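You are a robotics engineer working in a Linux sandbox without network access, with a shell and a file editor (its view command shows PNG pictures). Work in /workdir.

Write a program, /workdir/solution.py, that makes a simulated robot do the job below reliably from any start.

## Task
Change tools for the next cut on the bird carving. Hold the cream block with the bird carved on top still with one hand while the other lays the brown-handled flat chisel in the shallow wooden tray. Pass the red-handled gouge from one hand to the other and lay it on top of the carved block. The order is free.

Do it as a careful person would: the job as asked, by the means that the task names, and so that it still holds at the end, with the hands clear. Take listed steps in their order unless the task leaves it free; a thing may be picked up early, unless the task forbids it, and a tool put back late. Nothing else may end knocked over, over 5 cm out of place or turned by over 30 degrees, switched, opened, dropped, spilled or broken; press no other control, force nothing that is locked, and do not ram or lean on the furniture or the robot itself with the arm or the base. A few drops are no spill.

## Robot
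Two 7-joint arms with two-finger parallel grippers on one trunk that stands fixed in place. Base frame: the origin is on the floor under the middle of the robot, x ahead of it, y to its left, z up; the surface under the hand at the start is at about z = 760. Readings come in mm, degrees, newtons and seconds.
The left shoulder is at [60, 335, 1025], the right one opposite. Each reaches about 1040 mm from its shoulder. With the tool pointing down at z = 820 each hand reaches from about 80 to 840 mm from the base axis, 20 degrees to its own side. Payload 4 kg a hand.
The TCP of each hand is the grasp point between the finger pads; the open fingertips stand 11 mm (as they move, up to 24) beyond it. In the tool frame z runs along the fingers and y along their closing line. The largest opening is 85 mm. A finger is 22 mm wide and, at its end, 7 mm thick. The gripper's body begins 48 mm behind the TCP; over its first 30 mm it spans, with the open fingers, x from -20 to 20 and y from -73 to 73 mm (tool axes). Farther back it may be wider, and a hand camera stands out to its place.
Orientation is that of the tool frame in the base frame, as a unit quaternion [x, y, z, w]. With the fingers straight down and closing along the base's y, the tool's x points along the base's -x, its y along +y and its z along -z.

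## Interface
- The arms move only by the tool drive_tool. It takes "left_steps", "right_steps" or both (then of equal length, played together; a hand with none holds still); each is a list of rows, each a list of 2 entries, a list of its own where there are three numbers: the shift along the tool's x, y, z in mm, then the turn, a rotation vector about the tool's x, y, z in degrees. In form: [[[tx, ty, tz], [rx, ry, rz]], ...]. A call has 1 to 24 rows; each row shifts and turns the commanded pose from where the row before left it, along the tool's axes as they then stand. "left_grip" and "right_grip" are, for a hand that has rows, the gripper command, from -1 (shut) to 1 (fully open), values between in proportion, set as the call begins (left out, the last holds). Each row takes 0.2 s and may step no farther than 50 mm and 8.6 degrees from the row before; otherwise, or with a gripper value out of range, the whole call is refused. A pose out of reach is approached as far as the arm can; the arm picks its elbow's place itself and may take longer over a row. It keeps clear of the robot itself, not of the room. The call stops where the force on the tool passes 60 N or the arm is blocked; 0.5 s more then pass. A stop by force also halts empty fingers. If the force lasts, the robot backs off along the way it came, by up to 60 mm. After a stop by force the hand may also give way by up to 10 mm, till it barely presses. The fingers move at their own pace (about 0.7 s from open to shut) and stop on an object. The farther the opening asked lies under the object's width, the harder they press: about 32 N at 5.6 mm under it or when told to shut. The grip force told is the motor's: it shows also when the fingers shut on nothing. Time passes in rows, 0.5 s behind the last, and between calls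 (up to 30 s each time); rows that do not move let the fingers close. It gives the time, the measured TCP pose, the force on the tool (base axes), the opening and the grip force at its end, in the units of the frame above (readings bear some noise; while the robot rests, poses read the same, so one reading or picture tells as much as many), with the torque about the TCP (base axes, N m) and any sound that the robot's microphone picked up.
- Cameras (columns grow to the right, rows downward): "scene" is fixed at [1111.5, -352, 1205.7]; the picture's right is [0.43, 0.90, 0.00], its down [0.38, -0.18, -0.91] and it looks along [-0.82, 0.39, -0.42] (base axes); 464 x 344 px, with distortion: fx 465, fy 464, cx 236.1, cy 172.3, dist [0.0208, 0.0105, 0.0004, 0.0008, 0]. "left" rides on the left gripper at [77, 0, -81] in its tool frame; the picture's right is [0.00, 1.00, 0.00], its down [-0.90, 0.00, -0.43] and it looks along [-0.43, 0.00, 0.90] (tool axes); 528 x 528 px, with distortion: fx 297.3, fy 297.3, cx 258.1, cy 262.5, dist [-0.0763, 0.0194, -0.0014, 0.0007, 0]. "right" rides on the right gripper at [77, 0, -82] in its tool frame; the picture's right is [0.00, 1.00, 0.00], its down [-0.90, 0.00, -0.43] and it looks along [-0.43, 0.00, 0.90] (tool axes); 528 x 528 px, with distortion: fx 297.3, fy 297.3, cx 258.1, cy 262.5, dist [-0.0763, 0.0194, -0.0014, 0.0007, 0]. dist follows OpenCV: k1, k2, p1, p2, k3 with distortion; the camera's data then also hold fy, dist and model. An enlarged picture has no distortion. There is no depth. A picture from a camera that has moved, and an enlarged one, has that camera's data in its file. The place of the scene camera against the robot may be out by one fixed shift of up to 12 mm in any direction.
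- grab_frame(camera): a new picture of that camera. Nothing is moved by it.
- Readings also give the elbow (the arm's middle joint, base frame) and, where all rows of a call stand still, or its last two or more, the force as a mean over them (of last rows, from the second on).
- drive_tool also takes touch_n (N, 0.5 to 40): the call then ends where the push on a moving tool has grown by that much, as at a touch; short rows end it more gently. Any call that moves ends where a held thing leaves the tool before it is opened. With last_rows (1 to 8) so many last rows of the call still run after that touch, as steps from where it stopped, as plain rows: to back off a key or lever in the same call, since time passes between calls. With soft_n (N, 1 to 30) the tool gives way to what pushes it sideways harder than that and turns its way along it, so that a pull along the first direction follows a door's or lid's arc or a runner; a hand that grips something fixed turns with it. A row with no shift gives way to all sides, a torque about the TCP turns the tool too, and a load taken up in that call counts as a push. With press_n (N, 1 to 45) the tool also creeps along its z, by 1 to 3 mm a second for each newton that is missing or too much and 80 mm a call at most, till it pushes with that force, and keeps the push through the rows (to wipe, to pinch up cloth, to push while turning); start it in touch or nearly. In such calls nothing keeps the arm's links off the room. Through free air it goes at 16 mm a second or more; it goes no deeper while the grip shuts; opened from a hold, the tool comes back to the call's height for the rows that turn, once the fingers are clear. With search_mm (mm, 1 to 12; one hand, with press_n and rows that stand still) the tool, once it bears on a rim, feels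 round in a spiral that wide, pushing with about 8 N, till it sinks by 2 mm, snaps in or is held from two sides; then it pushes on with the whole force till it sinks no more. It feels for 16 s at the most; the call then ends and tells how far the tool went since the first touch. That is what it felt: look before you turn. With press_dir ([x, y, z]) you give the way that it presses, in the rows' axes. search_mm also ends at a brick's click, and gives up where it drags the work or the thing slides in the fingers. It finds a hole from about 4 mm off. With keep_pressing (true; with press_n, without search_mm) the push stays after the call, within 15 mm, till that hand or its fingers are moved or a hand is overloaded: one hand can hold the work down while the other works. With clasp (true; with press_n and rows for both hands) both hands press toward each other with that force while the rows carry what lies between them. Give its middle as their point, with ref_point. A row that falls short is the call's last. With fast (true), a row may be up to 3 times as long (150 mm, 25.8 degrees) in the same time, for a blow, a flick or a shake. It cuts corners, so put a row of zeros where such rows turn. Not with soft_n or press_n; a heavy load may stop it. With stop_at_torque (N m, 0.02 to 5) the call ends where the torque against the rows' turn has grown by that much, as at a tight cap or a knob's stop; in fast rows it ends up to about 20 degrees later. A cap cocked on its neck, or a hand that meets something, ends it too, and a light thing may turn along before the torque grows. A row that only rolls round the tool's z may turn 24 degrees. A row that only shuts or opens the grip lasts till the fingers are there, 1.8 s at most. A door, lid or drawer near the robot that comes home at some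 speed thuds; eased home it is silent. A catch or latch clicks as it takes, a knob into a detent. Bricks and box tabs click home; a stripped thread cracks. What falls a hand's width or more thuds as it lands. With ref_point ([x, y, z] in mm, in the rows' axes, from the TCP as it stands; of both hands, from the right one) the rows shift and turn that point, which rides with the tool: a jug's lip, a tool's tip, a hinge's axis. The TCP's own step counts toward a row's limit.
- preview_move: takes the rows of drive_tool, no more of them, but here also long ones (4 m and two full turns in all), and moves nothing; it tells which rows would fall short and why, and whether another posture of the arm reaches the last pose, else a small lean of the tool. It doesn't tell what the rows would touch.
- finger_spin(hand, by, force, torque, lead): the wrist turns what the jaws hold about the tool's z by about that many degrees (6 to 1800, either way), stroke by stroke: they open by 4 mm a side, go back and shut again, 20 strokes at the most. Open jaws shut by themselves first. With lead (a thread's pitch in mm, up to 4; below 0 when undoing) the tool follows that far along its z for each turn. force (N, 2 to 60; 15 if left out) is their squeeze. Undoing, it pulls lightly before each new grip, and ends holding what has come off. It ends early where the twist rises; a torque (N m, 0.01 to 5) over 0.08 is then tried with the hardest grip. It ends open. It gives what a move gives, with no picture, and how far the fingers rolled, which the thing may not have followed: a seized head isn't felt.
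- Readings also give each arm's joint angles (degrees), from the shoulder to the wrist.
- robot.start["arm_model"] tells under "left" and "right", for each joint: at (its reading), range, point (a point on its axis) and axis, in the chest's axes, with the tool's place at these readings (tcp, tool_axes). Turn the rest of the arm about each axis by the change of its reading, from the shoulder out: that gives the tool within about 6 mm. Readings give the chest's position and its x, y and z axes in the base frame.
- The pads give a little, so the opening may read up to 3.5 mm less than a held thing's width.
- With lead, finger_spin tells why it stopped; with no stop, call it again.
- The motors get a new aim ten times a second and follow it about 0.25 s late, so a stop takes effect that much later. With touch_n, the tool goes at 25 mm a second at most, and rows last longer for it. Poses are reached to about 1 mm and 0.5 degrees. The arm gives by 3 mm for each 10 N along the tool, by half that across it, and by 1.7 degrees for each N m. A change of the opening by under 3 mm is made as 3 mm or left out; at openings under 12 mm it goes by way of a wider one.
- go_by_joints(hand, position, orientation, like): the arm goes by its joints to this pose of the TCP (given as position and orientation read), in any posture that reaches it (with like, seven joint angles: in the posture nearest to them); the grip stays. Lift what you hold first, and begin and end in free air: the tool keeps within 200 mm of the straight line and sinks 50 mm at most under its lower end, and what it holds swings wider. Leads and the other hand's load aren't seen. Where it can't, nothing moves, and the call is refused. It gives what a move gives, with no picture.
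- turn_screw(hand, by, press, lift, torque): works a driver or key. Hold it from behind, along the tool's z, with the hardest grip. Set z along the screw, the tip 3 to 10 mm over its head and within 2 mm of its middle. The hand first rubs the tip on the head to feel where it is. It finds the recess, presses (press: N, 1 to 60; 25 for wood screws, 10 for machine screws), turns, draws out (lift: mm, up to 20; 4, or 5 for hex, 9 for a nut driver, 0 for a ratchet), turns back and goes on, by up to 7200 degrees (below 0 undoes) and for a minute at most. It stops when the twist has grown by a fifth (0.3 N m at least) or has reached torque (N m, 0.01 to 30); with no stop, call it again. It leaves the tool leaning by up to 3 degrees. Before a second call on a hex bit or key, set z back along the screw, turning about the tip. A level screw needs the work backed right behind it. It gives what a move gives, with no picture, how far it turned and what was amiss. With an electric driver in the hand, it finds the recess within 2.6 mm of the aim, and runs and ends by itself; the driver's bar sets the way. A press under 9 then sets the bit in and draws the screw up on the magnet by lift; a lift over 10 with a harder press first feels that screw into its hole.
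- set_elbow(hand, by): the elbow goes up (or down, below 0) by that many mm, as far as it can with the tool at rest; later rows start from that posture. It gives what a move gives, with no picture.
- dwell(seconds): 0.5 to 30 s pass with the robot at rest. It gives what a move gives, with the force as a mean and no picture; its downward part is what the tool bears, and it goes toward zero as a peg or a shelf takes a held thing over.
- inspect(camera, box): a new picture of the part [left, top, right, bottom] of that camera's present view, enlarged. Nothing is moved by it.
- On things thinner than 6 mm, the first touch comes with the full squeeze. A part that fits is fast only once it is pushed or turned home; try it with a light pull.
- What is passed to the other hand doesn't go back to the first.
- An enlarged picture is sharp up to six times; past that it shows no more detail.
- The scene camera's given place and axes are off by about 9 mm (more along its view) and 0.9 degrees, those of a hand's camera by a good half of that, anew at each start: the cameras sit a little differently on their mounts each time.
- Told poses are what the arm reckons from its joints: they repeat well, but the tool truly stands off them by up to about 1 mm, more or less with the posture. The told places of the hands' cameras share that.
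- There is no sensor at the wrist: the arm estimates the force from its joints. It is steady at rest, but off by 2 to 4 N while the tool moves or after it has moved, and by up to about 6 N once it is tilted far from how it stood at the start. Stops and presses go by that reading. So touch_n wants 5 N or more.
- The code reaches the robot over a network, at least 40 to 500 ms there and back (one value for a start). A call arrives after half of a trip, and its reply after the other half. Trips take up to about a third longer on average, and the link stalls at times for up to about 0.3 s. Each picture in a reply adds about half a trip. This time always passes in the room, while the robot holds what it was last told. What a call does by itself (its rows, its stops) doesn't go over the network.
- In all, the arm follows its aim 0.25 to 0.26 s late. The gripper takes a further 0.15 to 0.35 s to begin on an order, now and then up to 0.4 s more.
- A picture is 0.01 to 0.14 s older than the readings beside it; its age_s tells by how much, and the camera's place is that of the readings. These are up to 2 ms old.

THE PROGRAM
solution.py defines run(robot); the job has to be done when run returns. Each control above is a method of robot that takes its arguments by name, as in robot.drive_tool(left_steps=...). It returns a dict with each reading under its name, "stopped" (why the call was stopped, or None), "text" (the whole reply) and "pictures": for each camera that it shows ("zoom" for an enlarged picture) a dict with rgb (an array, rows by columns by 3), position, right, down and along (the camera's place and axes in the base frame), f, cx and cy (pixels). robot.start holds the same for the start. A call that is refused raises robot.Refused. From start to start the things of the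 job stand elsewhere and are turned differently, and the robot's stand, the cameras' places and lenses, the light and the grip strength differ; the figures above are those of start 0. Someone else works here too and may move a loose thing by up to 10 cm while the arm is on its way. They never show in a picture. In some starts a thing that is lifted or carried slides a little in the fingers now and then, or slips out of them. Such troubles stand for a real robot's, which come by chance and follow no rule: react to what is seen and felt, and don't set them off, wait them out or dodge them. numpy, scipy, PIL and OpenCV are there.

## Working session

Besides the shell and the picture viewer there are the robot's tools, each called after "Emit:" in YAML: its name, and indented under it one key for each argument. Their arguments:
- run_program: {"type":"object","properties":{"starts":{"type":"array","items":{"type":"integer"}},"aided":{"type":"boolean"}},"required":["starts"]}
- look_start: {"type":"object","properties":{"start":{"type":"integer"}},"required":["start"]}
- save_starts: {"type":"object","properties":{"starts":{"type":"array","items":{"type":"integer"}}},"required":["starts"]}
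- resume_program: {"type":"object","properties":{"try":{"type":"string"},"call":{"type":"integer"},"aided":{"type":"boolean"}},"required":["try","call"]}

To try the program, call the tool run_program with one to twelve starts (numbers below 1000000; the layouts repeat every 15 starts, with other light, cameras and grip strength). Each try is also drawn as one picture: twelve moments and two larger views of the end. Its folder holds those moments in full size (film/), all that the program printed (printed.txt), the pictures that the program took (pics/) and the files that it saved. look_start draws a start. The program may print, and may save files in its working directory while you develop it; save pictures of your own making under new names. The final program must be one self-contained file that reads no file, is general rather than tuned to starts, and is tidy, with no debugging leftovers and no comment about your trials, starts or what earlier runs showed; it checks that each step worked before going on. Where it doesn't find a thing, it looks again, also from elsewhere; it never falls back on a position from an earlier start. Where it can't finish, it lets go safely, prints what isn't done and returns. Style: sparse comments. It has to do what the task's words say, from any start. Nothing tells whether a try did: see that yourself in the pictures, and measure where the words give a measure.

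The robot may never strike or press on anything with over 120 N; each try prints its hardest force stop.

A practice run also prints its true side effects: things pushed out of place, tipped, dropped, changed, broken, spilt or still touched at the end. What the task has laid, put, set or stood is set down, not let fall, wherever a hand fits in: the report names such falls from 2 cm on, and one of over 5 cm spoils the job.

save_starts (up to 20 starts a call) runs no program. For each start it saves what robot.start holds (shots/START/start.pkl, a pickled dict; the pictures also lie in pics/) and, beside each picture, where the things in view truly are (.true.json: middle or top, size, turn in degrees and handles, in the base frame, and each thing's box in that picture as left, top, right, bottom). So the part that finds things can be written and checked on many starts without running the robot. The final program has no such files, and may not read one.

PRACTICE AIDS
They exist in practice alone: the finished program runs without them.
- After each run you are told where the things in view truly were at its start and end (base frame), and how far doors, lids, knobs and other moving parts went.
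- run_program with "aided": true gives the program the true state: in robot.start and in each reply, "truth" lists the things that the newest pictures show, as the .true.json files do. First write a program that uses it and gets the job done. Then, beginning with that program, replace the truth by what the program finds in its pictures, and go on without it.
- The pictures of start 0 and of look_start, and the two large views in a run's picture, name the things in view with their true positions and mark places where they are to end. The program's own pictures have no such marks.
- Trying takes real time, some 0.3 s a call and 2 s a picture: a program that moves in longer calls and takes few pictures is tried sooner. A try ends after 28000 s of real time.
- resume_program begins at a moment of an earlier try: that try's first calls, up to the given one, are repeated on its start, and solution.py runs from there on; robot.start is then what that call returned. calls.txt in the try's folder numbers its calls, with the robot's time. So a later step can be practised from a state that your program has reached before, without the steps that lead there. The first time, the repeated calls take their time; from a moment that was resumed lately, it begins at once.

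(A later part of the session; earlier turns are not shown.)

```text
[ 119   58] holder [-1.5, -2.3, 14.0] [ 652.8 -214.1  845.1   60.1  -25.3]
[ 120   58]    moved chisel [ 394. -262.  814.   13.] [ 393. -263.  776.   13.] 0 check chisel
[ 123   60] eased [ 650.2 -213.2  867.1   60.2  -25.1]
[ 159   87] closed 21.3 40.0 [ 448.9 -128.8  788.2 -171.5   18. ] [ 448.1 -129.4  787.9  188.    18. ] [-0.7, -0.5, 0.0]
[ 161   87] in hand gouge closed grip [-55.  180.   18.   17.8] true offset -54.0 depth 18.1 side -0.6 tilt 0 w 21.3 40.0
[ 164   89]    moved gouge [ 508. -121.  771.    8.] [ 508. -121.  814.    7.] 0 hand gouge lifted
[ 164   89] in hand gouge lifted grip [-55.  180.   18.   17.8] true offset -54.4 depth 19.0 side 0.4 tilt 0 w 21.3 39.9
[ 183   97]    moved gouge [ 508. -121.  814.    7.] [449.   0. 813. -30.] 0 hand gouge meeting
[ 183   97] in hand gouge meeting grip [-55.  180.   18.   17.8] true offset -54.2 depth 18.7 side 0.2 tilt 0 w 21.3 39.7
[ 193  102] taker at False [463.5  -7.6 829.  -29.7  24.3] [463.5  -8.1 830.  -29.7  24. ]
[ 197  103] both 21.3 21.3 [-1.0, -3.1, 1.3] [-1.2, 0.6, 1.0]
[ 198  103] in hand gouge both grip [ 9.   0.  24.  18.6] true offset 9.7 depth 17.7 side -0.6 tilt 0 w 21.3 39.6
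[ 211  109] in hand gouge taken grip [ 9.   0.  24.  18.6] true offset 9.7 depth 17.5 side -0.2 tilt 0 w 21.3 40.1
[ 221  113]    moved gouge [449.   1. 813. -30.] [ 657. -217.  869.  -72.] 1 hand gouge over
[ 221  113] in hand gouge over grip [ 9.   0.  24.  18.6] true offset 9.4 depth 18.4 side 0.0 tilt 1 w 21.3 40.3
[ 230  117] lowered True [ 662.8 -232.6  849.9  -72.3   23.9] [ 662.7 -232.5  849.3  -72.4   24. ] [-1.6, -1.0, 2.6] stopped in row 9 (right hand): the force on the tool changed by as much as was asked; the commanded pose now lies on the row's line, as far along as the tool got
[ 236  121]    moved gouge [ 657. -217.  869.  -72.] [ 658. -217.  832.  -72.] 0 check gouge

start 13: the program ran to its end; ended at 119 s after 80 calls; force stops 0; side effects: none; picture: runs/005_start13/film.png
truly, at the start (base frame, mm): carved bird block middle [743.0, -242.0, 791.0], turned 174.0 degrees; flat chisel middle [609.0, -29.0, 771.0], turned -25.0 degrees; tool tray top [357.0, -374.0, 765.0], turned 111.0 degrees; narrow gouge middle [375.0, 44.0, 771.0], turned -118.0 degrees; wide gouge middle [399.0, -358.0, 776.0], turned 113.0 degrees; tool tray middle [357.0, -374.0, 771.0], turned 111.0 degrees; rubber carving mat middle [630.0, -385.0, 761.0], turned -87.0 degrees; art brush middle [575.0, -600.0, 765.0], turned -87.0 degrees; amplifier power switch middle [729.0, -539.0, 823.0], turned to -22.0 degrees (shut -22.0, open 22.0); source knob middle [732.0, -589.0, 822.0], turned to 0.0 degrees (shut 0.0, open 70.0); sanding block middle [615.0, 285.0, 775.0], turned -10.0 degrees
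truly, at the end (base frame, mm): carved bird block middle [743.0, -242.0, 791.0], turned 174.0 degrees; flat chisel middle [340.0, -380.0, 776.0], turned -69.0 degrees; tool tray top [357.0, -374.0, 765.0], turned 111.0 degrees; narrow gouge middle [733.0, -249.0, 832.0], turned -141.0 degrees; wide gouge middle [399.0, -358.0, 776.0], turned 113.0 degrees; tool tray middle [357.0, -374.0, 771.0], turned 111.0 degrees; sanding block middle [615.0, 285.0, 775.0], turned -10.0 degrees; rubber carving mat middle [630.0, -385.0, 761.0], turned -87.0 degrees; wood chip middle [680.0, -74.0, 761.0], turned -91.0 degrees; art brush middle [575.0, -600.0, 765.0], turned -87.0 degrees; wood chip middle [697.0, -57.0, 761.0], turned -90.0 degrees; eraser middle [780.0, -430.0, 766.0], turned -70.0 degrees; wood chip middle [698.0, -48.0, 761.0], turned -90.0 degrees
truly, parts that move: amplifier power switch turns from -22 (shut) to 22 (open) degrees: -22 at the start, -22 to -22 on the way, -22 at the end; source knob turns from 0 (shut) to 70 (open) degrees: 0 at the start, 0 to 0 on the way, 0 at the end; control key slides from 0 (shut) to 3 (open) mm: -0 at the start, -0 to -0 on the way, -0 at the end; function key slides from 0 (shut) to 3 (open) mm: -0 at the start, -0 to -0 on the way, -0 at the end; shift key slides from 0 (shut) to 3 (open) mm: -0 at the start, -0 to -0 on the way, -0 at the end; alt key slides from 0 (shut) to 3 (open) mm: -0 at the start, -0 to -0 on the way, -0 at the end; letter z key slides from 0 (shut) to 3 (open) mm: -0 at the start, -0 to -0 on the way, -0 at the end; caps lock key slides from 0 (shut) to 3 (open) mm: -0 at the start, -0 to -0 on the way, -0 at the end
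[609. -29. 814. -25.] [ 343. -381.  814.  -68.] 0 hand chisel over
[  93   45] in hand chisel over grip [-12.  180.   24.   18.6] true offset -11.8 depth 19.0 side 0.7 tilt 0 w 21.2 25.3
[  94   45] joints [ 43.5  74.1 -73.2  62.7  82.9  63.3 141.8] [ 43.1  75.5 -76.4  62.8  85.4  65.5 141.9]
[ 104   48] lowered True [ 333.3 -362.1  793.2  110.9   24. ] [ 333.6 -362.1  792.8  471.    24. ] [0.2, 1.1, 2.0] stopped in row 10 (left hand): the force on the tool changed by as much as was asked; the commanded pose now lies on the row's line, as far along as the tool got
[ 104   48] holder [-0.4, -1.8, 13.1] [ 731.8 -248.4  845.2   19.8  -38.3]
[ 114   53] holder [-0.7, -2.0, 13.4] [ 731.8 -248.4  845.2   19.8  -38.3]
[ 115   53]    moved chisel [ 342. -381.  814.  -69.] [ 340. -380.  776.  -69.] 0 check chisel
[ 117   54] eased [ 730.6 -247.8  867.1   19.9  -38.1]
[ 161   87] closed 21.2 25.1 [403.5  97.8 788.6  62.2  17.9] [403.4  97.4 787.9  62.   18. ] [0.3, 0.8, -0.8]
[ 162   87] in hand gouge closed grip [-55.  180.   18.   17.8] true offset -54.3 depth 18.5 side -0.4 tilt 0 w 21.2 25.1
[ 165   88]    moved gouge [ 375.   45.  771. -118.] [ 375.   45.  815. -119.] 0 hand gouge lifted
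[ 165   88] in hand gouge lifted grip [-55.  180.   18.   17.8] true offset -54.2 depth 18.4 side 0.3 tilt 0 w 21.2 24.9
[ 180   96]    moved gouge [ 375.   45.  815. -119.] [550.   0. 813. -91.] 0 hand gouge meeting
[ 180   96] in hand gouge meeting grip [-55.  180.   18.   17.8] true offset -55.1 depth 19.0 side 0.4 tilt 0 w 21.2 25.1
[ 188   99] taker at False [551.3 -16.4 828.9 -90.3  24.1] [550.5 -16.6 830.  -90.1  24. ]
[ 190  100] both 21.2 21.2 [0.8, 0.4, 1.5] [1.7, -0.2, 0.1]
[ 191  100] in hand gouge both grip [ 9.   0.  24.  18.6] true offset 9.5 depth 17.9 side 0.4 tilt 0 w 21.2 25.4
[ 202  105] in hand gouge taken grip [ 9.   0.  24.  18.6] true offset 10.5 depth 17.7 side -0.2 tilt 0 w 21.2 24.7
[ 211  109]    moved gouge [551.   1. 813. -90.] [ 734. -250.  869. -141.] 0 hand gouge over
[ 211  109] in hand gouge over grip [ 9.   0.  24.  18.6] true offset 10.0 depth 17.0 side -0.5 tilt 0 w 21.2 24.4
[ 219  113] lowered True [ 720.6 -260.1  847.9 -141.1   24.1] [ 720.5 -260.2  848.1 -141.    24. ] [1.6, 0.0, 1.5] stopped in row 11 (right hand): the force on the tool changed by as much as was asked; the commanded pose now lies on the row's line, as far along as the tool got
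[ 225  116]    moved gouge [ 734. -250.  869. -141.] [ 733. -249.  832. -141.] 4 check gouge
```

```bash
cd /workdir; ls; ls dev runs my; wc -l dev/p*.py; cat dev/p0_head.py
```

```text
dev
dev_list.py
dev_mont.py
my
pics
runs
shots
solution.py
start0
dev:
k.py
kin0.py
meas.py
p0_head.py
p1_plan.py
p2_aided.py
p3_rig.py
p4_job.py
t_plan.py
tile.py

my:
a.png
m0.png
m1.png
m2.png
m3.png
m4.png

runs:
002_start0
003_start0
004_start0
005_start1
005_start10
005_start12
005_start13
005_start2
005_start3
005_start4
005_start5
005_start6
005_start7
005_start8
005_start9
   91 dev/p0_head.py
  290 dev/p1_plan.py
   42 dev/p2_aided.py
  141 dev/p3_rig.py
  178 dev/p4_job.py
  742 total
"""Lay the chisel in the tray while the block is held, then pass the gouge and lay it on the block.

Lengths are in mm, angles in degrees unless a name says otherwise.
A place is (x, y, z, yaw); a tool's yaw points from its butt to its blade.
A hand pose is (x, y, z, heading, lean): heading is the side that its camera is on,
and lean tips the hand over toward that side.
A grip is (offset along the tool, heading less the tool's yaw, lean, depth beyond the TCP).
"""
import itertools
from collections import namedtuple

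import cv2
import numpy as np
from scipy.optimize import least_squares
from scipy.spatial.transform import Rotation

HANDS = ("left", "right")
OTHER = {"left": "right", "right": "left"}
SIDE = {"left": 1, "right": -1}
UP = np.array([0.0, 0.0, 1.0])

TABLE = 760.0
BLOCK_SIDE, BLOCK_FACE, BLOCK_TOP = 90.0, TABLE + 58, TABLE + 62
TRAY_SIZE, TRAY_INSIDE = (185.0, 150.0), (170.0, 134.0)
TRAY_FLOOR, TRAY_RIM = TABLE + 5, TABLE + 22
TOOL_END, HANDLE_END, HANDLE_RADIUS = 75.0, 36.0, 10.5
BALANCE, BUTT_GRIP, NECK_GRIP = -12.0, -55.0, 9.0

FINGER_TIP = 24.0
OPENING = 48.0
CARRY = TABLE + 55
TRAVEL = TABLE + 175
HOLD_FORCE = 14.0


class Trouble(Exception):
    """A step did not work out; the scene has to be looked at afresh."""


def wrap(angle):
    return (np.asarray(angle) + 180.0) % 360.0 - 180.0


def direction(yaw):
    a = np.radians(yaw)
    return np.stack([np.cos(a), np.sin(a), np.zeros_like(a)], -1)


def turn(rotvec):
    rotvec = np.asarray(rotvec, float)
    return Rotation.from_rotvec(rotvec.reshape(-1, 3)).as_matrix().reshape(rotvec.shape + (3,))


def rotvec_of(matrix):
    return Rotation.from_matrix(matrix.reshape(-1, 3, 3)).as_rotvec().reshape(matrix.shape[:-1])


def axes_of(pose):
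    ahead, lean = direction(pose[..., 3]), np.radians(pose[..., 4:5])
    x = ahead * np.cos(lean) - UP * np.sin(lean)
    z = -ahead * np.sin(lean) - UP * np.cos(lean)
    return np.stack([x, np.cross(z, x), z], -1)


def at_height(pose, z):
    pose = np.array(pose, float)
    pose[..., 2] = z
    return pose


def backed_off(pose, distance):
    pose = np.array(pose, float)
    pose[..., :3] -= distance * axes_of(pose)[..., 2]
    return pose


def make_grip(offset, flip, lean):
    """The deepest grip whose fingertips still clear what the tool lies on."""
    a = np.radians(abs(lean))
    return np.array([offset, flip, lean, FINGER_TIP - (HANDLE_RADIUS - 1.5 - 10 * np.sin(a)) / np.cos(a)])


def pose_for(place, grip):
    point = place[:3] + grip[0] * direction(place[3])
    return backed_off([*point, place[3] + grip[1], grip[2]], grip[3])


def seen_from(place, other):
    """The other place in the axes of the first."""
    d = other[:3] - place[:3]
    return np.array([d @ direction(place[3]), d @ direction(place[3] + 90), d[2], wrap(other[3] - place[3])])
```

```bash
cd /workdir; cat dev/p1_plan.py
```

```text
# ---------------------------------------------------------------- arms and planning

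HAND_BALLS = np.array([
    [0, 18, 6, 18], [0, -18, 6, 18], [0, 35, -30, 24], [0, -35, -30, 24], [0, 48, -65, 26], [0, -48, -65, 26],
    [0, 0, -70, 40], [0, 0, -120, 45], [-42, 0, -100, 28], [80, 0, -90, 28], [58, 28, -165, 30],
    [58, -28, -165, 30], [0, 0, -180, 42], [0, 0, -240, 45]], float)
FOREARM, UPPER_ARM = np.linspace(0, 0.8, 5), np.linspace(0, 1, 7)
RADII = np.r_[HAND_BALLS[:, 3], np.full(len(FOREARM), 55.0), np.full(len(UPPER_ARM), 62.0)]
FINGERS, HAND = 4, 12
TRUNK = np.array([[0, 0, z, 45] for z in range(780, 1400, 60)]
                 + [[60, y, z, 55] for y in (-332, 332) for z in range(780, 1000, 60)], float)
SWIVELS = (-20.0, -50.0, -80.0, -110.0)

Route = namedtuple("Route", "grip poses joints balls score")


def gap(a, a_radii, b, b_radii):
    """Least clearance between two sets of balls, over any leading axes."""
    square = (a ** 2).sum(-1)[..., :, None] + (b ** 2).sum(-1)[..., None, :] - 2 * a @ np.swapaxes(b, -1, -2)
    return (np.sqrt(np.maximum(square, 0)) - a_radii[:, None] - b_radii).min((-1, -2))


def block_gap(points, radii, block):
    d = points - block[:3]
    outside = np.stack([np.abs(d @ direction(block[3])) - BLOCK_SIDE / 2,
                        np.abs(d @ direction(block[3] + 90)) - BLOCK_SIDE / 2, points[..., 2] - BLOCK_TOP], -1)
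    return (np.linalg.norm(np.maximum(outside, 0), axis=-1) - radii).min(-1)


class Arm:
    """Kinematics of one arm for many postures at once; joint angles are in radians."""

    def __init__(self, start, hand):
        model = start["arm_model"][hand]
        chest, origin = np.array(start["chest axes"]).T, np.array(start["chest position"])
        self.zero, self.limits = np.radians(model["at"]), np.radians(model["range"])
        self.points = np.array(model["point"]) @ chest.T + origin
        self.axes = np.array(model["axis"]) @ chest.T
        self.axes /= np.linalg.norm(self.axes, axis=1, keepdims=True)
        self.tcp, self.tool_axes = chest @ model["tcp"] + origin, chest @ np.array(model["tool_axes"]).T

    def forward(self, q):
        rot, shift, points, axes = np.eye(3), np.zeros(q.shape[:-1] + (3,)), [], []
        for i in range(7):
            points.append(rot @ self.points[i] + shift)
            rot = rot @ turn((q[..., i:i + 1] - self.zero[i]) * self.axes[i])
            axes.append(rot @ self.axes[i])
            shift = points[-1] - rot @ self.points[i]
        return rot @ self.tcp + shift, rot @ self.tool_axes, np.stack(points, -2), np.stack(axes, -2)

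    def approach(self, q, pose, rounds, free=np.ones(7)):
        """Least joint motion toward the poses, which is how the arm follows rows."""
        goal = axes_of(pose)
        for _ in range(rounds):
            tcp, rot, points, axes = self.forward(q)
            jac = np.concatenate([np.cross(axes, tcp[:, None] - points) / 1000, axes], 2) * free[:, None]
            error = np.concatenate([(pose[:, :3] - tcp) / 1000, rotvec_of(goal @ rot.transpose(0, 2, 1))], 1)
            step = (jac @ np.linalg.solve(jac.transpose(0, 2, 1) @ jac + 1e-4 * np.eye(6), error[..., None]))[..., 0]
            q = q + step / np.maximum(1, np.abs(step).max(1, keepdims=True) / 0.4)
        return q, np.linalg.norm(error, axis=1)

    def postures(self, poses, swivels):
        """Joint angles for the poses with the third joint at the given swivels; NaN where there are none."""
        q = np.radians(np.tile([0.0, 50, 0, 80, 40, 70, 0], (len(poses), 1)))
        q[:, 2] = np.radians(swivels)
        rot = self.forward(q)[1]
        spin = rot.transpose(0, 2, 1) @ axes_of(poses)
        q[:, 6] = np.arctan2(spin[:, 1, 0], spin[:, 0, 0]) * np.sign(self.axes[6] @ self.tool_axes[:, 2])
        q, error = self.approach(q, poses, 25, np.array([1.0, 1, 0, 1, 1, 1, 1]))
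        q = np.radians(wrap(np.degrees(q)))
        q[(error > 1e-3) | (q[:, 1] < 0) | (q[:, 5] < 0)] = np.nan
        return q

    def follow(self, q, poses, steps):
        """Joint angles and poses along straight legs, each cut into its number of steps."""
        joints, passed, worst = [q], [poses[:, 0]], np.zeros(len(q))
        for leg, count in enumerate(steps):
            for k in range(1, count + 1):
                passed.append(poses[:, leg] + (poses[:, leg + 1] - poses[:, leg]) * k / count)
                q, error = self.approach(q, passed[-1], 3)
                joints.append(q)
                worst = np.maximum(worst, error)
        return np.stack(joints, 1), np.stack(passed, 1), worst < 0.01

    def slack(self, q):
        """Degrees to the nearest joint limit, stretched elbow or straight wrist."""
        ends = np.minimum(q - self.limits[:, 0], self.limits[:, 1] - q).min(-1)
        return np.degrees(np.minimum(ends, np.minimum(q[..., 3] - 0.25, q[..., 5] - 0.1)))

    def balls(self, q):
        tcp, rot, points, _ = self.forward(q)
        shoulder, elbow, wrist = (points[..., i:i + 1, :] for i in (1, 3, 5))
        return np.concatenate([tcp[..., None, :] + HAND_BALLS[:, :3] @ np.swapaxes(rot, -1, -2),
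                               wrist + FOREARM[:, None] * (elbow - wrist),
                               elbow + UPPER_ARM[:, None] * (shoulder - elbow)], -2)

    def room(self, balls):
        """Clearance to the trunk, and of the links to what stands on the bench."""
        outer = slice(0, -len(UPPER_ARM))
        return np.minimum(gap(balls[..., outer, :], RADII[outer], TRUNK[:, :3], TRUNK[:, 3]),
                          (balls[..., HAND + 2:, 2] - RADII[HAND + 2:]).min(-1) - TABLE - 110)


def merit(slack, clearance):
    """Below 0 a move is unsafe; above it, more room counts up to a point."""
    worst = np.minimum((slack - 4) / 20, (clearance - 12) / 50)
    return np.where(worst > 0, np.minimum(worst, 1.0) + 0.1 * np.minimum(worst, 2.0), worst)


def rate_routes(arm, starts, options, steps, block, loaded):
    """Simulate (grip, poses) options from their starting joint angles and keep the safe ones, best first.

    loaded is the range of steps in which the tool in the hand has to clear the block.
    """
    valid = np.flatnonzero(~np.isnan(starts[:, 0]))
    if not len(valid):
        return []
    grips, poses = (np.array([options[i][k] for i in valid]) for k in (0, 1))
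    joints, passed, reached = arm.follow(starts[valid], poses, steps)
    balls = arm.balls(joints)
    clearance = np.minimum(arm.room(balls), 2 * block_gap(balls[..., FINGERS:, :], RADII[FINGERS:], block) + 12).min(1)
    carried = passed[:, loaded]
    held = carried[..., :3] + grips[:, None, 3:4] * axes_of(carried)[..., 2]
    along = np.linspace(-65, 65, 6) - grips[:, None, :1]
    tool = held[..., None, :] + along[..., None] * direction(carried[..., 3] - grips[:, None, 1])[..., None, :]
    clearance = np.minimum(clearance, 3 * block_gap(tool, 12.0, block).min(1, initial=100))
    scores = merit(arm.slack(joints).min(1), clearance)
    effort = (np.abs(np.diff(poses[..., 3])).sum(1) / 1500 + np.linalg.norm(np.diff(poses[..., :3], axis=1), axis=2).sum(1) / 4000
              + np.abs(grips[:, 2]) / 150)
    routes = [Route(grips[i], poses[i], joints[i], balls[i], scores[i] - effort[i])
              for i in np.flatnonzero(reached & (scores > 0))]
    return sorted(routes, key=lambda route: -route.score)


def turned_from(heading, pose):
    """The pose with its heading reached from the given one the short way and, if not too far, the long way."""
    short = float(wrap(pose[3] - heading))
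    ways = [short] + ([short - np.copysign(360, short)] if abs(short) > 60 else [])
    return [np.r_[pose[:3], heading + way, pose[4]] for way in ways]


def carry_routes(arm, block, goals, height, pick=None, grips=(), held=None):
    """Routes that bring a tool to one of the goals with its axis at the given height on the way.

    The poses are: over the pick, grasp, lifted, half way, over the goal, goal, clear of the goal.
    With held = (joint angles, pose, grip) the tool is in the hand already.
    """
    options, swivels = [], []
    for grip in [held[2]] if held else grips:
        grasp = held[1] if held else pose_for(pick, grip)
        level = pose_for(np.array([0, 0, height, 0.0]), grip)[2]
        lifted = at_height(grasp, max(level, grasp[2] + (0 if held else 35)))
        first = grasp if held else at_height(grasp, TRAVEL)
        for goal in goals:
            for end in turned_from(grasp[3], pose_for(goal, grip)):
                over = at_height(end, level)
                middle = (lifted + over) / 2
                away = (middle[:2] - block[:2]) / max(np.linalg.norm(middle[:2] - block[:2]), 1.0)
                for detour in (0, 90) if height < BLOCK_TOP else (0,):
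                    via = middle + np.r_[detour * away, 0, 0, 0]
                    for swivel in SWIVELS[:1] if held else SWIVELS:
                        options.append((grip, [first, grasp, lifted, via, over, end, at_height(end, TRAVEL)]))
                        swivels.append(swivel)
    if held:
        starts = np.tile(held[0], (len(options), 1))
    else:
        starts = arm.postures(np.array([poses[0] for _, poses in options]), swivels)
    return rate_routes(arm, starts, options, (2, 1, 6, 6, 1, 2), block, slice(4, 15))


def hold_pose(block, heading, lean):
    return backed_off([*block[:2], BLOCK_TOP + 11 * np.sin(np.radians(abs(lean))), heading, lean], FINGER_TIP - 2)


def hold_routes(arm, block):
    """Routes from above down onto the block, for a hand that leans away from its camera."""
    options, swivels = [], []
    for heading, lean, swivel in itertools.product(range(0, 360, 20), (-12, -25, -38), SWIVELS):
        pose = hold_pose(block, heading, lean)
        options.append((np.array([0, 0, lean, 0.0]), [at_height(pose, TRAVEL + 20), pose]))
        swivels.append(swivel)
    starts = arm.postures(np.array([poses[0] for _, poses in options]), swivels)
    return rate_routes(arm, starts, options, (2,), block, slice(0, 0))


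def best_pair(holds, carries, first_step=0):
    """The hold and the carry that go best together, as (score, hold, carry), or None."""
    if not holds or not carries:
        return None
    carries, best = carries[:150], None
    moving = np.array([route.balls[first_step:] for route in carries])
    scores = np.array([route.score for route in carries])
    for hold in holds[:120]:
        safety = merit(90.0, gap(moving, RADII, hold.balls[-1], RADII).min(1))
        total = np.where(safety > 0, 2 * safety + scores + hold.score, -np.inf)
        i = int(np.argmax(total))
        if total[i] > (best[0] if best else -np.inf):
            best = (total[i], hold, carries[i])
    return best


def tray_goals(tray, occupants):
    """Places lengthwise in the tray, in the middle of the widest free lane."""
    half = TRAY_INSIDE[1] / 2
    taken = []
    for occupant in occupants:
        _, across, _, yaw = seen_from(tray, occupant)
        spread = TOOL_END * abs(np.sin(np.radians(yaw))) + HANDLE_RADIUS
        taken.append((across - spread, across + spread))
    bounds = [(-half, -half)] + sorted(taken) + [(half, half)]
    low, high = max(((a[1], b[0]) for a, b in zip(bounds, bounds[1:])), key=lambda lane: lane[1] - lane[0])
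    point = tray[:2] + (low + high) / 2 * direction(tray[3] + 90)[:2]
    return [np.array([*point, TRAY_FLOOR + HANDLE_RADIUS, tray[3] + flip]) for flip in (0, 180)]


def block_goal(block, yaw):
    """The place on the block that has the tool's balance point over its middle."""
    return np.array([*(block[:2] - BALANCE * direction(yaw)[:2]), BLOCK_TOP + HANDLE_RADIUS, yaw])


def block_goals(block):
    return [block_goal(block, block[3] + yaw) for yaw in range(0, 360, 45)]


def single_grips():
    return [make_grip(BALANCE, flip, lean) for flip in (0, 180) for lean in (0, -12, 12, -24, 24)]


def pass_grips(butt_first, leans):
    """Grips for giver and taker on the two ends of the handle, leaning apart in a V with the cameras outside."""
    ends = [(BUTT_GRIP, 180), (NECK_GRIP, 0)][::1 if butt_first else -1]
    return [make_grip(*end, lean) for end, lean in zip(ends, leans)]


def meeting_places(block, others):
    """Places for the pass, low over the bench, the ones with most free bench under them first."""
    spots = [np.array([x, y, CARRY, 0.0]) for x in range(400, 601, 50) for y in range(-200, 201, 50)]

    def freedom(spot):
        clear = min(np.linalg.norm(spot[:2] - place[:2]) - size for place, size in [(block, 110)] + others)
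        return min(clear, 110) - abs(spot[1]) / 4 - abs(spot[0] - 470) / 5

    chosen = []
    for spot in sorted(spots, key=freedom, reverse=True):
        if len(chosen) < 3 and all(np.linalg.norm(spot - c) > 90 for c in chosen):
            chosen.append(spot)
    return [np.r_[spot[:3], yaw] for spot in chosen for yaw in range(0, 360, 30)]


def take_routes(arm, block, meeting, grip):
    """Routes that come in along the fingers, take the tool at the meeting place and lay it on the block."""
    options, swivels = [], []
    level = pose_for(np.array([0, 0, BLOCK_TOP + 45, 0.0]), grip)[2]
    for place in meeting:
        grasp = pose_for(place, grip)
        for goal in block_goals(block):
            for end in turned_from(grasp[3], pose_for(goal, grip)):
                for swivel in SWIVELS[:3]:
                    options.append((grip, [backed_off(grasp, 115), grasp, at_height(grasp, level),
                                           at_height(end, level), end, at_height(end, TRAVEL)]))
                    swivels.append(swivel)
    starts = arm.postures(np.array([poses[0] for _, poses in options]), swivels)
    return rate_routes(arm, starts, options, (2, 1, 10, 1, 1), block, slice(2, 3))


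def plan_pass(arms, gouge, block, meeting):
    """The best (giver, giver's route, taker's route, meeting place), or None."""
    best, best_score = None, -np.inf
    usual = "left" if gouge[1] > block[1] else "right"
    for leans, giver in itertools.product(((18, 24), (8, 34), (30, 12)), (usual, OTHER[usual])):
        for butt_first in (False, True):
            give_grip, take_grip = pass_grips(butt_first, leans)
            gives = carry_routes(arms[giver], block, meeting, CARRY, pick=gouge, grips=[give_grip])
            gives_at = [[r for r in gives if np.linalg.norm(r.poses[5, :3] - pose_for(place, give_grip)[:3]) < 1][:4]
                        for place in meeting]
            usable = [place for place, routes in zip(meeting, gives_at) if routes]
            takes = take_routes(arms[OTHER[giver]], block, usable, take_grip) if usable else []
            for place, routes in zip(meeting, gives_at):
                there = pose_for(place, take_grip)[:3]
                for give, take in itertools.product(routes, [r for r in takes if np.linalg.norm(r.poses[1, :3] - there) < 1][:6]):
                    links = gap(give.balls[16, HAND:], RADII[HAND:], take.balls[:3], RADII).min()
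                    links = min(links, gap(give.balls[16], RADII, take.balls[:3, HAND:], RADII[HAND:]).min())
                    safety = merit(90.0, links)
                    if safety > 0 and safety + give.score + take.score > best_score:
                        best, best_score = (giver, give, take, place), safety + give.score + take.score
        if best_score > 1.2:
            break
    return best
```

```bash
cd /workdir; cat dev/p2_aided.py dev/p3_rig.py
```

```text
import pickle, time
np.set_printoptions(precision=1, suppress=True, linewidth=200)
T0 = time.time()
def log(*a):
    print('[%4.0f %4.0f]' % (time.time() - T0, RIG[0].now['time']), *a)
RIG = []
NAMES = {'block': 'carved bird block', 'tray': 'tool tray', 'chisel': 'flat chisel', 'gouge': 'narrow gouge', 'wide gouge': 'wide gouge'}
class Scene:
    def __init__(self, rig):
        self.rig = rig; RIG.append(rig); self.place = {}; self.shots = []; self.raw = {}
        for h in HANDS: self.note('start', h, rig.robot.start)
    def note(self, tag, hand, r):
        p = dict(r['pictures'][hand]); p['rgb'] = cv2.imencode('.png', p['rgb'])[1]
        self.shots.append(dict(tag=tag, hand=hand, pic=p, truth=r['truth'], now={k: v for k, v in self.rig.now.items() if k not in ('truth', 'pictures', 'text')}))
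        T = {t['name']: t for t in r['truth'] if 'centre' in t and 'yaw' in t}
        for k, n in NAMES.items():
            if n in T:
                new = np.array(T[n]['centre'] + [T[n]['yaw']]); self.raw[k] = T[n]
                if k in self.place and np.linalg.norm(new - self.place[k]) > 2.5: log('   moved', k, self.place[k], new, T[n]['tilt'], tag)
                self.place[k] = new
    def shot(self, tag, hand):
        self.note(tag, hand, self.rig.robot.grab_frame(camera=hand))
    def survey(self):
        rig = self.rig
        for x, y, z, h in ((380, 210, 1080, 180), (590, 210, 1050, 180), (560, 240, 1050, 270), (560, 220, 1030, 355)):
            log('survey', rig.play({k: rig.rows(k, [x, SIDE[k] * y, z, SIDE[k] * h, 0], 45) for k in HANDS}))
            for k in HANDS: self.shot('survey', k)
    def again(self):
        for k in HANDS: self.shot('again', k)
    def check(self, name, hand):
        self.shot('check ' + name, hand)
        return self.place[name]
    def in_hand(self, name, hand, grip, tag):
        self.shot('hand %s %s' % (name, tag), hand)
        self.shots[-1]['grip'] = grip
        p, R = self.rig.frame(hand); c = self.place[name]
        u = R.T @ direction(c[3]); d = R.T @ (c[:3] - p); k = -d[0] / u[0]
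        log('in hand', name, tag, 'grip', grip, 'true offset %.1f depth %.1f side %.1f' % (k, d[2] + k * u[2], d[1] + k * u[1]), 'tilt', self.raw[name]['tilt'], 'w', self.rig.width(hand), self.rig.now[hand + '_finger_force'])
        return np.array([k, grip[1], grip[2], d[2] + k * u[2]])
    def dump(self):
        pickle.dump(dict(shots=self.shots, start={k: v for k, v in self.rig.robot.start.items() if k != 'pictures'}), open('shots.pkl', 'wb'))


# ---------------------------------------------------------------- moving

STILL = [[0.0, 0.0, 0.0], [0.0, 0.0, 0.0]]


class Rig:
    """The robot with its latest readings."""

    def __init__(self, robot):
        self.robot, self.now = robot, robot.start
        self.arms = {hand: Arm(robot.start, hand) for hand in HANDS}

    def frame(self, hand):
        return np.array(self.now[hand + "_position"], float), Rotation.from_quat(self.now[hand + "_orientation"]).as_matrix()

    def pose(self, hand):
        position, rot = self.frame(hand)
        return np.r_[position, np.degrees([np.arctan2(rot[0, 1], -rot[1, 1]), np.arctan2(-rot[2, 0], -rot[2, 2])])]

    def joints(self, hand):
        return np.radians(self.now[hand + "_joint angles"])

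    def width(self, hand):
        return self.now[hand + "_width"]

    def bearing(self, hand):
        return self.now[hand + "_wrist_force"][2]

    def holds_tool(self, hand):
        return 15 < self.width(hand) < 27 and self.now[hand + "_finger_force"] > 8

    def call(self, control, **arguments):
        try:
            self.now = getattr(self.robot, control)(**arguments)
        except self.robot.Refused as refusal:
            raise Trouble(f"{control} was refused: {refusal}")
        return self.now["stopped"]

    def rows(self, hand, poses, step, least=1):
        """Rows through the poses; the first heading is reached the short way, the others as given."""
        position, rot = self.frame(hand)
        poses = np.array(poses, float).reshape(-1, 5)
        here = self.pose(hand)
        here[3] = poses[0, 3] - wrap(poses[0, 3] - here[3])
        rows = []
        for start, end in zip([here, *poses], poses):
            change = end - start
            count = max(least, int(np.ceil(max(np.linalg.norm(change[:3]) / step, np.linalg.norm(change[3:]) / 7))))
            for k in range(1, count + 1):
                pose = start + change * k / count
                axes = axes_of(pose)
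                rows.append([(rot.T @ (pose[:3] - position)).tolist(), np.degrees(rotvec_of(rot.T @ axes)).tolist()])
                position, rot = pose[:3], axes
        return rows

    def play(self, rows, **options):
        """Plays rows for one or both hands and tells why they stopped, if they did."""
        count = max(map(len, rows.values()))
        for first in range(0, count, 24):
            part = {hand + "_steps": (own + [STILL] * count)[first:min(first + 24, count)] for hand, own in rows.items()}
            stopped = self.call("drive_tool", **part, **options)
            if stopped:
                return stopped
        return None

    def move(self, hand, poses, step=40.0):
        stopped = self.play({hand: self.rows(hand, poses, step)})
        goal = np.array(poses, float).reshape(-1, 5)[-1]
        if stopped or np.linalg.norm(self.pose(hand)[:3] - goal[:3]) > 6:
            raise Trouble(f"the {hand} hand did not get there: {stopped or 'out of reach'}")

    def feel(self, hand, pose, step=4.0, force=6.0):
        """Moves slowly to the pose; true if something was touched on the way."""
        return bool(self.play({hand: self.rows(hand, pose, step)}, touch_n=force))

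    def open(self, hand, width):
        self.play({hand: [STILL]}, **{hand + "_grip": 2 * width / 85 - 1})

    def press_down(self, hand, force):
        down = (self.frame(hand)[1].T @ -UP).tolist()
        self.play({hand: [STILL] * 8}, press_n=force, press_dir=down, keep_pressing=True)

    def ease_off(self, hand):
        """Ends a push, in which the commanded pose lies under the measured one."""
        self.play({hand: self.rows(hand, at_height(self.pose(hand), self.pose(hand)[2] + 30), 10)})

    def rise(self, hand, z=TRAVEL):
        if self.pose(hand)[2] < z - 3:
            self.move(hand, at_height(self.pose(hand), z))

    def swing_clearance(self, hand, starts, ends):
        """Clearance along straight joint moves, to the other arm, the trunk and things on the bench."""
        arm, other = self.arms[hand], OTHER[hand]
        balls = arm.balls(starts[:, None] + np.linspace(0, 1, 16)[:, None] * (ends - starts)[:, None])
        obstacle = self.arms[other].balls(self.joints(other))
        low = (balls[..., :HAND, 2] - RADII[:HAND]).min(-1) - BLOCK_TOP - 25
        return np.minimum(np.minimum(gap(balls, RADII, obstacle, RADII), arm.room(balls)), low).min(1)

    def swing(self, hand, joints):
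        """Goes to a posture by the joints, by way of another one where the straight move is tight."""
        arm, here = self.arms[hand], self.joints(hand)
        stops, direct = [joints], self.swing_clearance(hand, here[None], joints[None])[0]
        if direct < 35:
            grid = np.array(list(itertools.product((330, 450, 570), SIDE[hand] * np.array([50, 200, 350, 500]),
                                                   (TRAVEL + 20, TRAVEL + 120), range(0, 360, 45), [0], SWIVELS[:3])), float)
            vias = arm.postures(grid[:, :5], grid[:, 5])
            vias = vias[arm.slack(vias) > 8]
            clear = np.minimum(self.swing_clearance(hand, np.tile(here, (len(vias), 1)), vias),
                               self.swing_clearance(hand, vias, np.tile(joints, (len(vias), 1))))
            effort = np.abs(vias - here).max(1) + np.abs(vias - joints).max(1)
            best = np.argmax(np.minimum(clear, 40) - 2 * effort)
            if clear[best] > direct + 5:
                stops, direct = [vias[best], joints], clear[best]
        if direct < 0:
            raise Trouble(f"no clear way for the {hand} arm")
        for q in stops:
            tcp, rot, _, _ = arm.forward(q)
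            if self.call("go_by_joints", hand=hand, position=tcp.tolist(), like=np.degrees(q).tolist(),
                         orientation=Rotation.from_matrix(rot).as_quat().tolist()):
                raise Trouble(f"the {hand} arm was stopped: {self.now['stopped']}")

    def swing_to(self, hand, pose):
        arm = self.arms[hand]
        options = arm.postures(np.tile(np.array(pose, float), (len(SWIVELS), 1)), SWIVELS)
        options = options[arm.slack(options) > 5]
        if not len(options):
            raise Trouble(f"the {hand} arm does not reach {np.round(pose)}")
        self.swing(hand, min(options, key=lambda q: abs(q[2] + 1) - np.radians(min(arm.slack(q), 25))))

    def park(self, hand):
        """Takes a hand up and over to its own side, with its heading kept if the wrist allows."""
        self.rise(hand)
        arm, here = self.arms[hand], self.joints(hand)
        poses = np.array([[450, SIDE[hand] * 300, TRAVEL + 100, heading, 0] for heading in range(0, 360, 20)], float)
        options = arm.postures(poses, np.full(len(poses), -50.0))
        options = options[arm.slack(options) > 15]
        nearest = min(options, key=lambda q: np.linalg.norm(q - here))
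        if np.abs(nearest - here).max() > 0.2:
            self.swing(hand, nearest)
```

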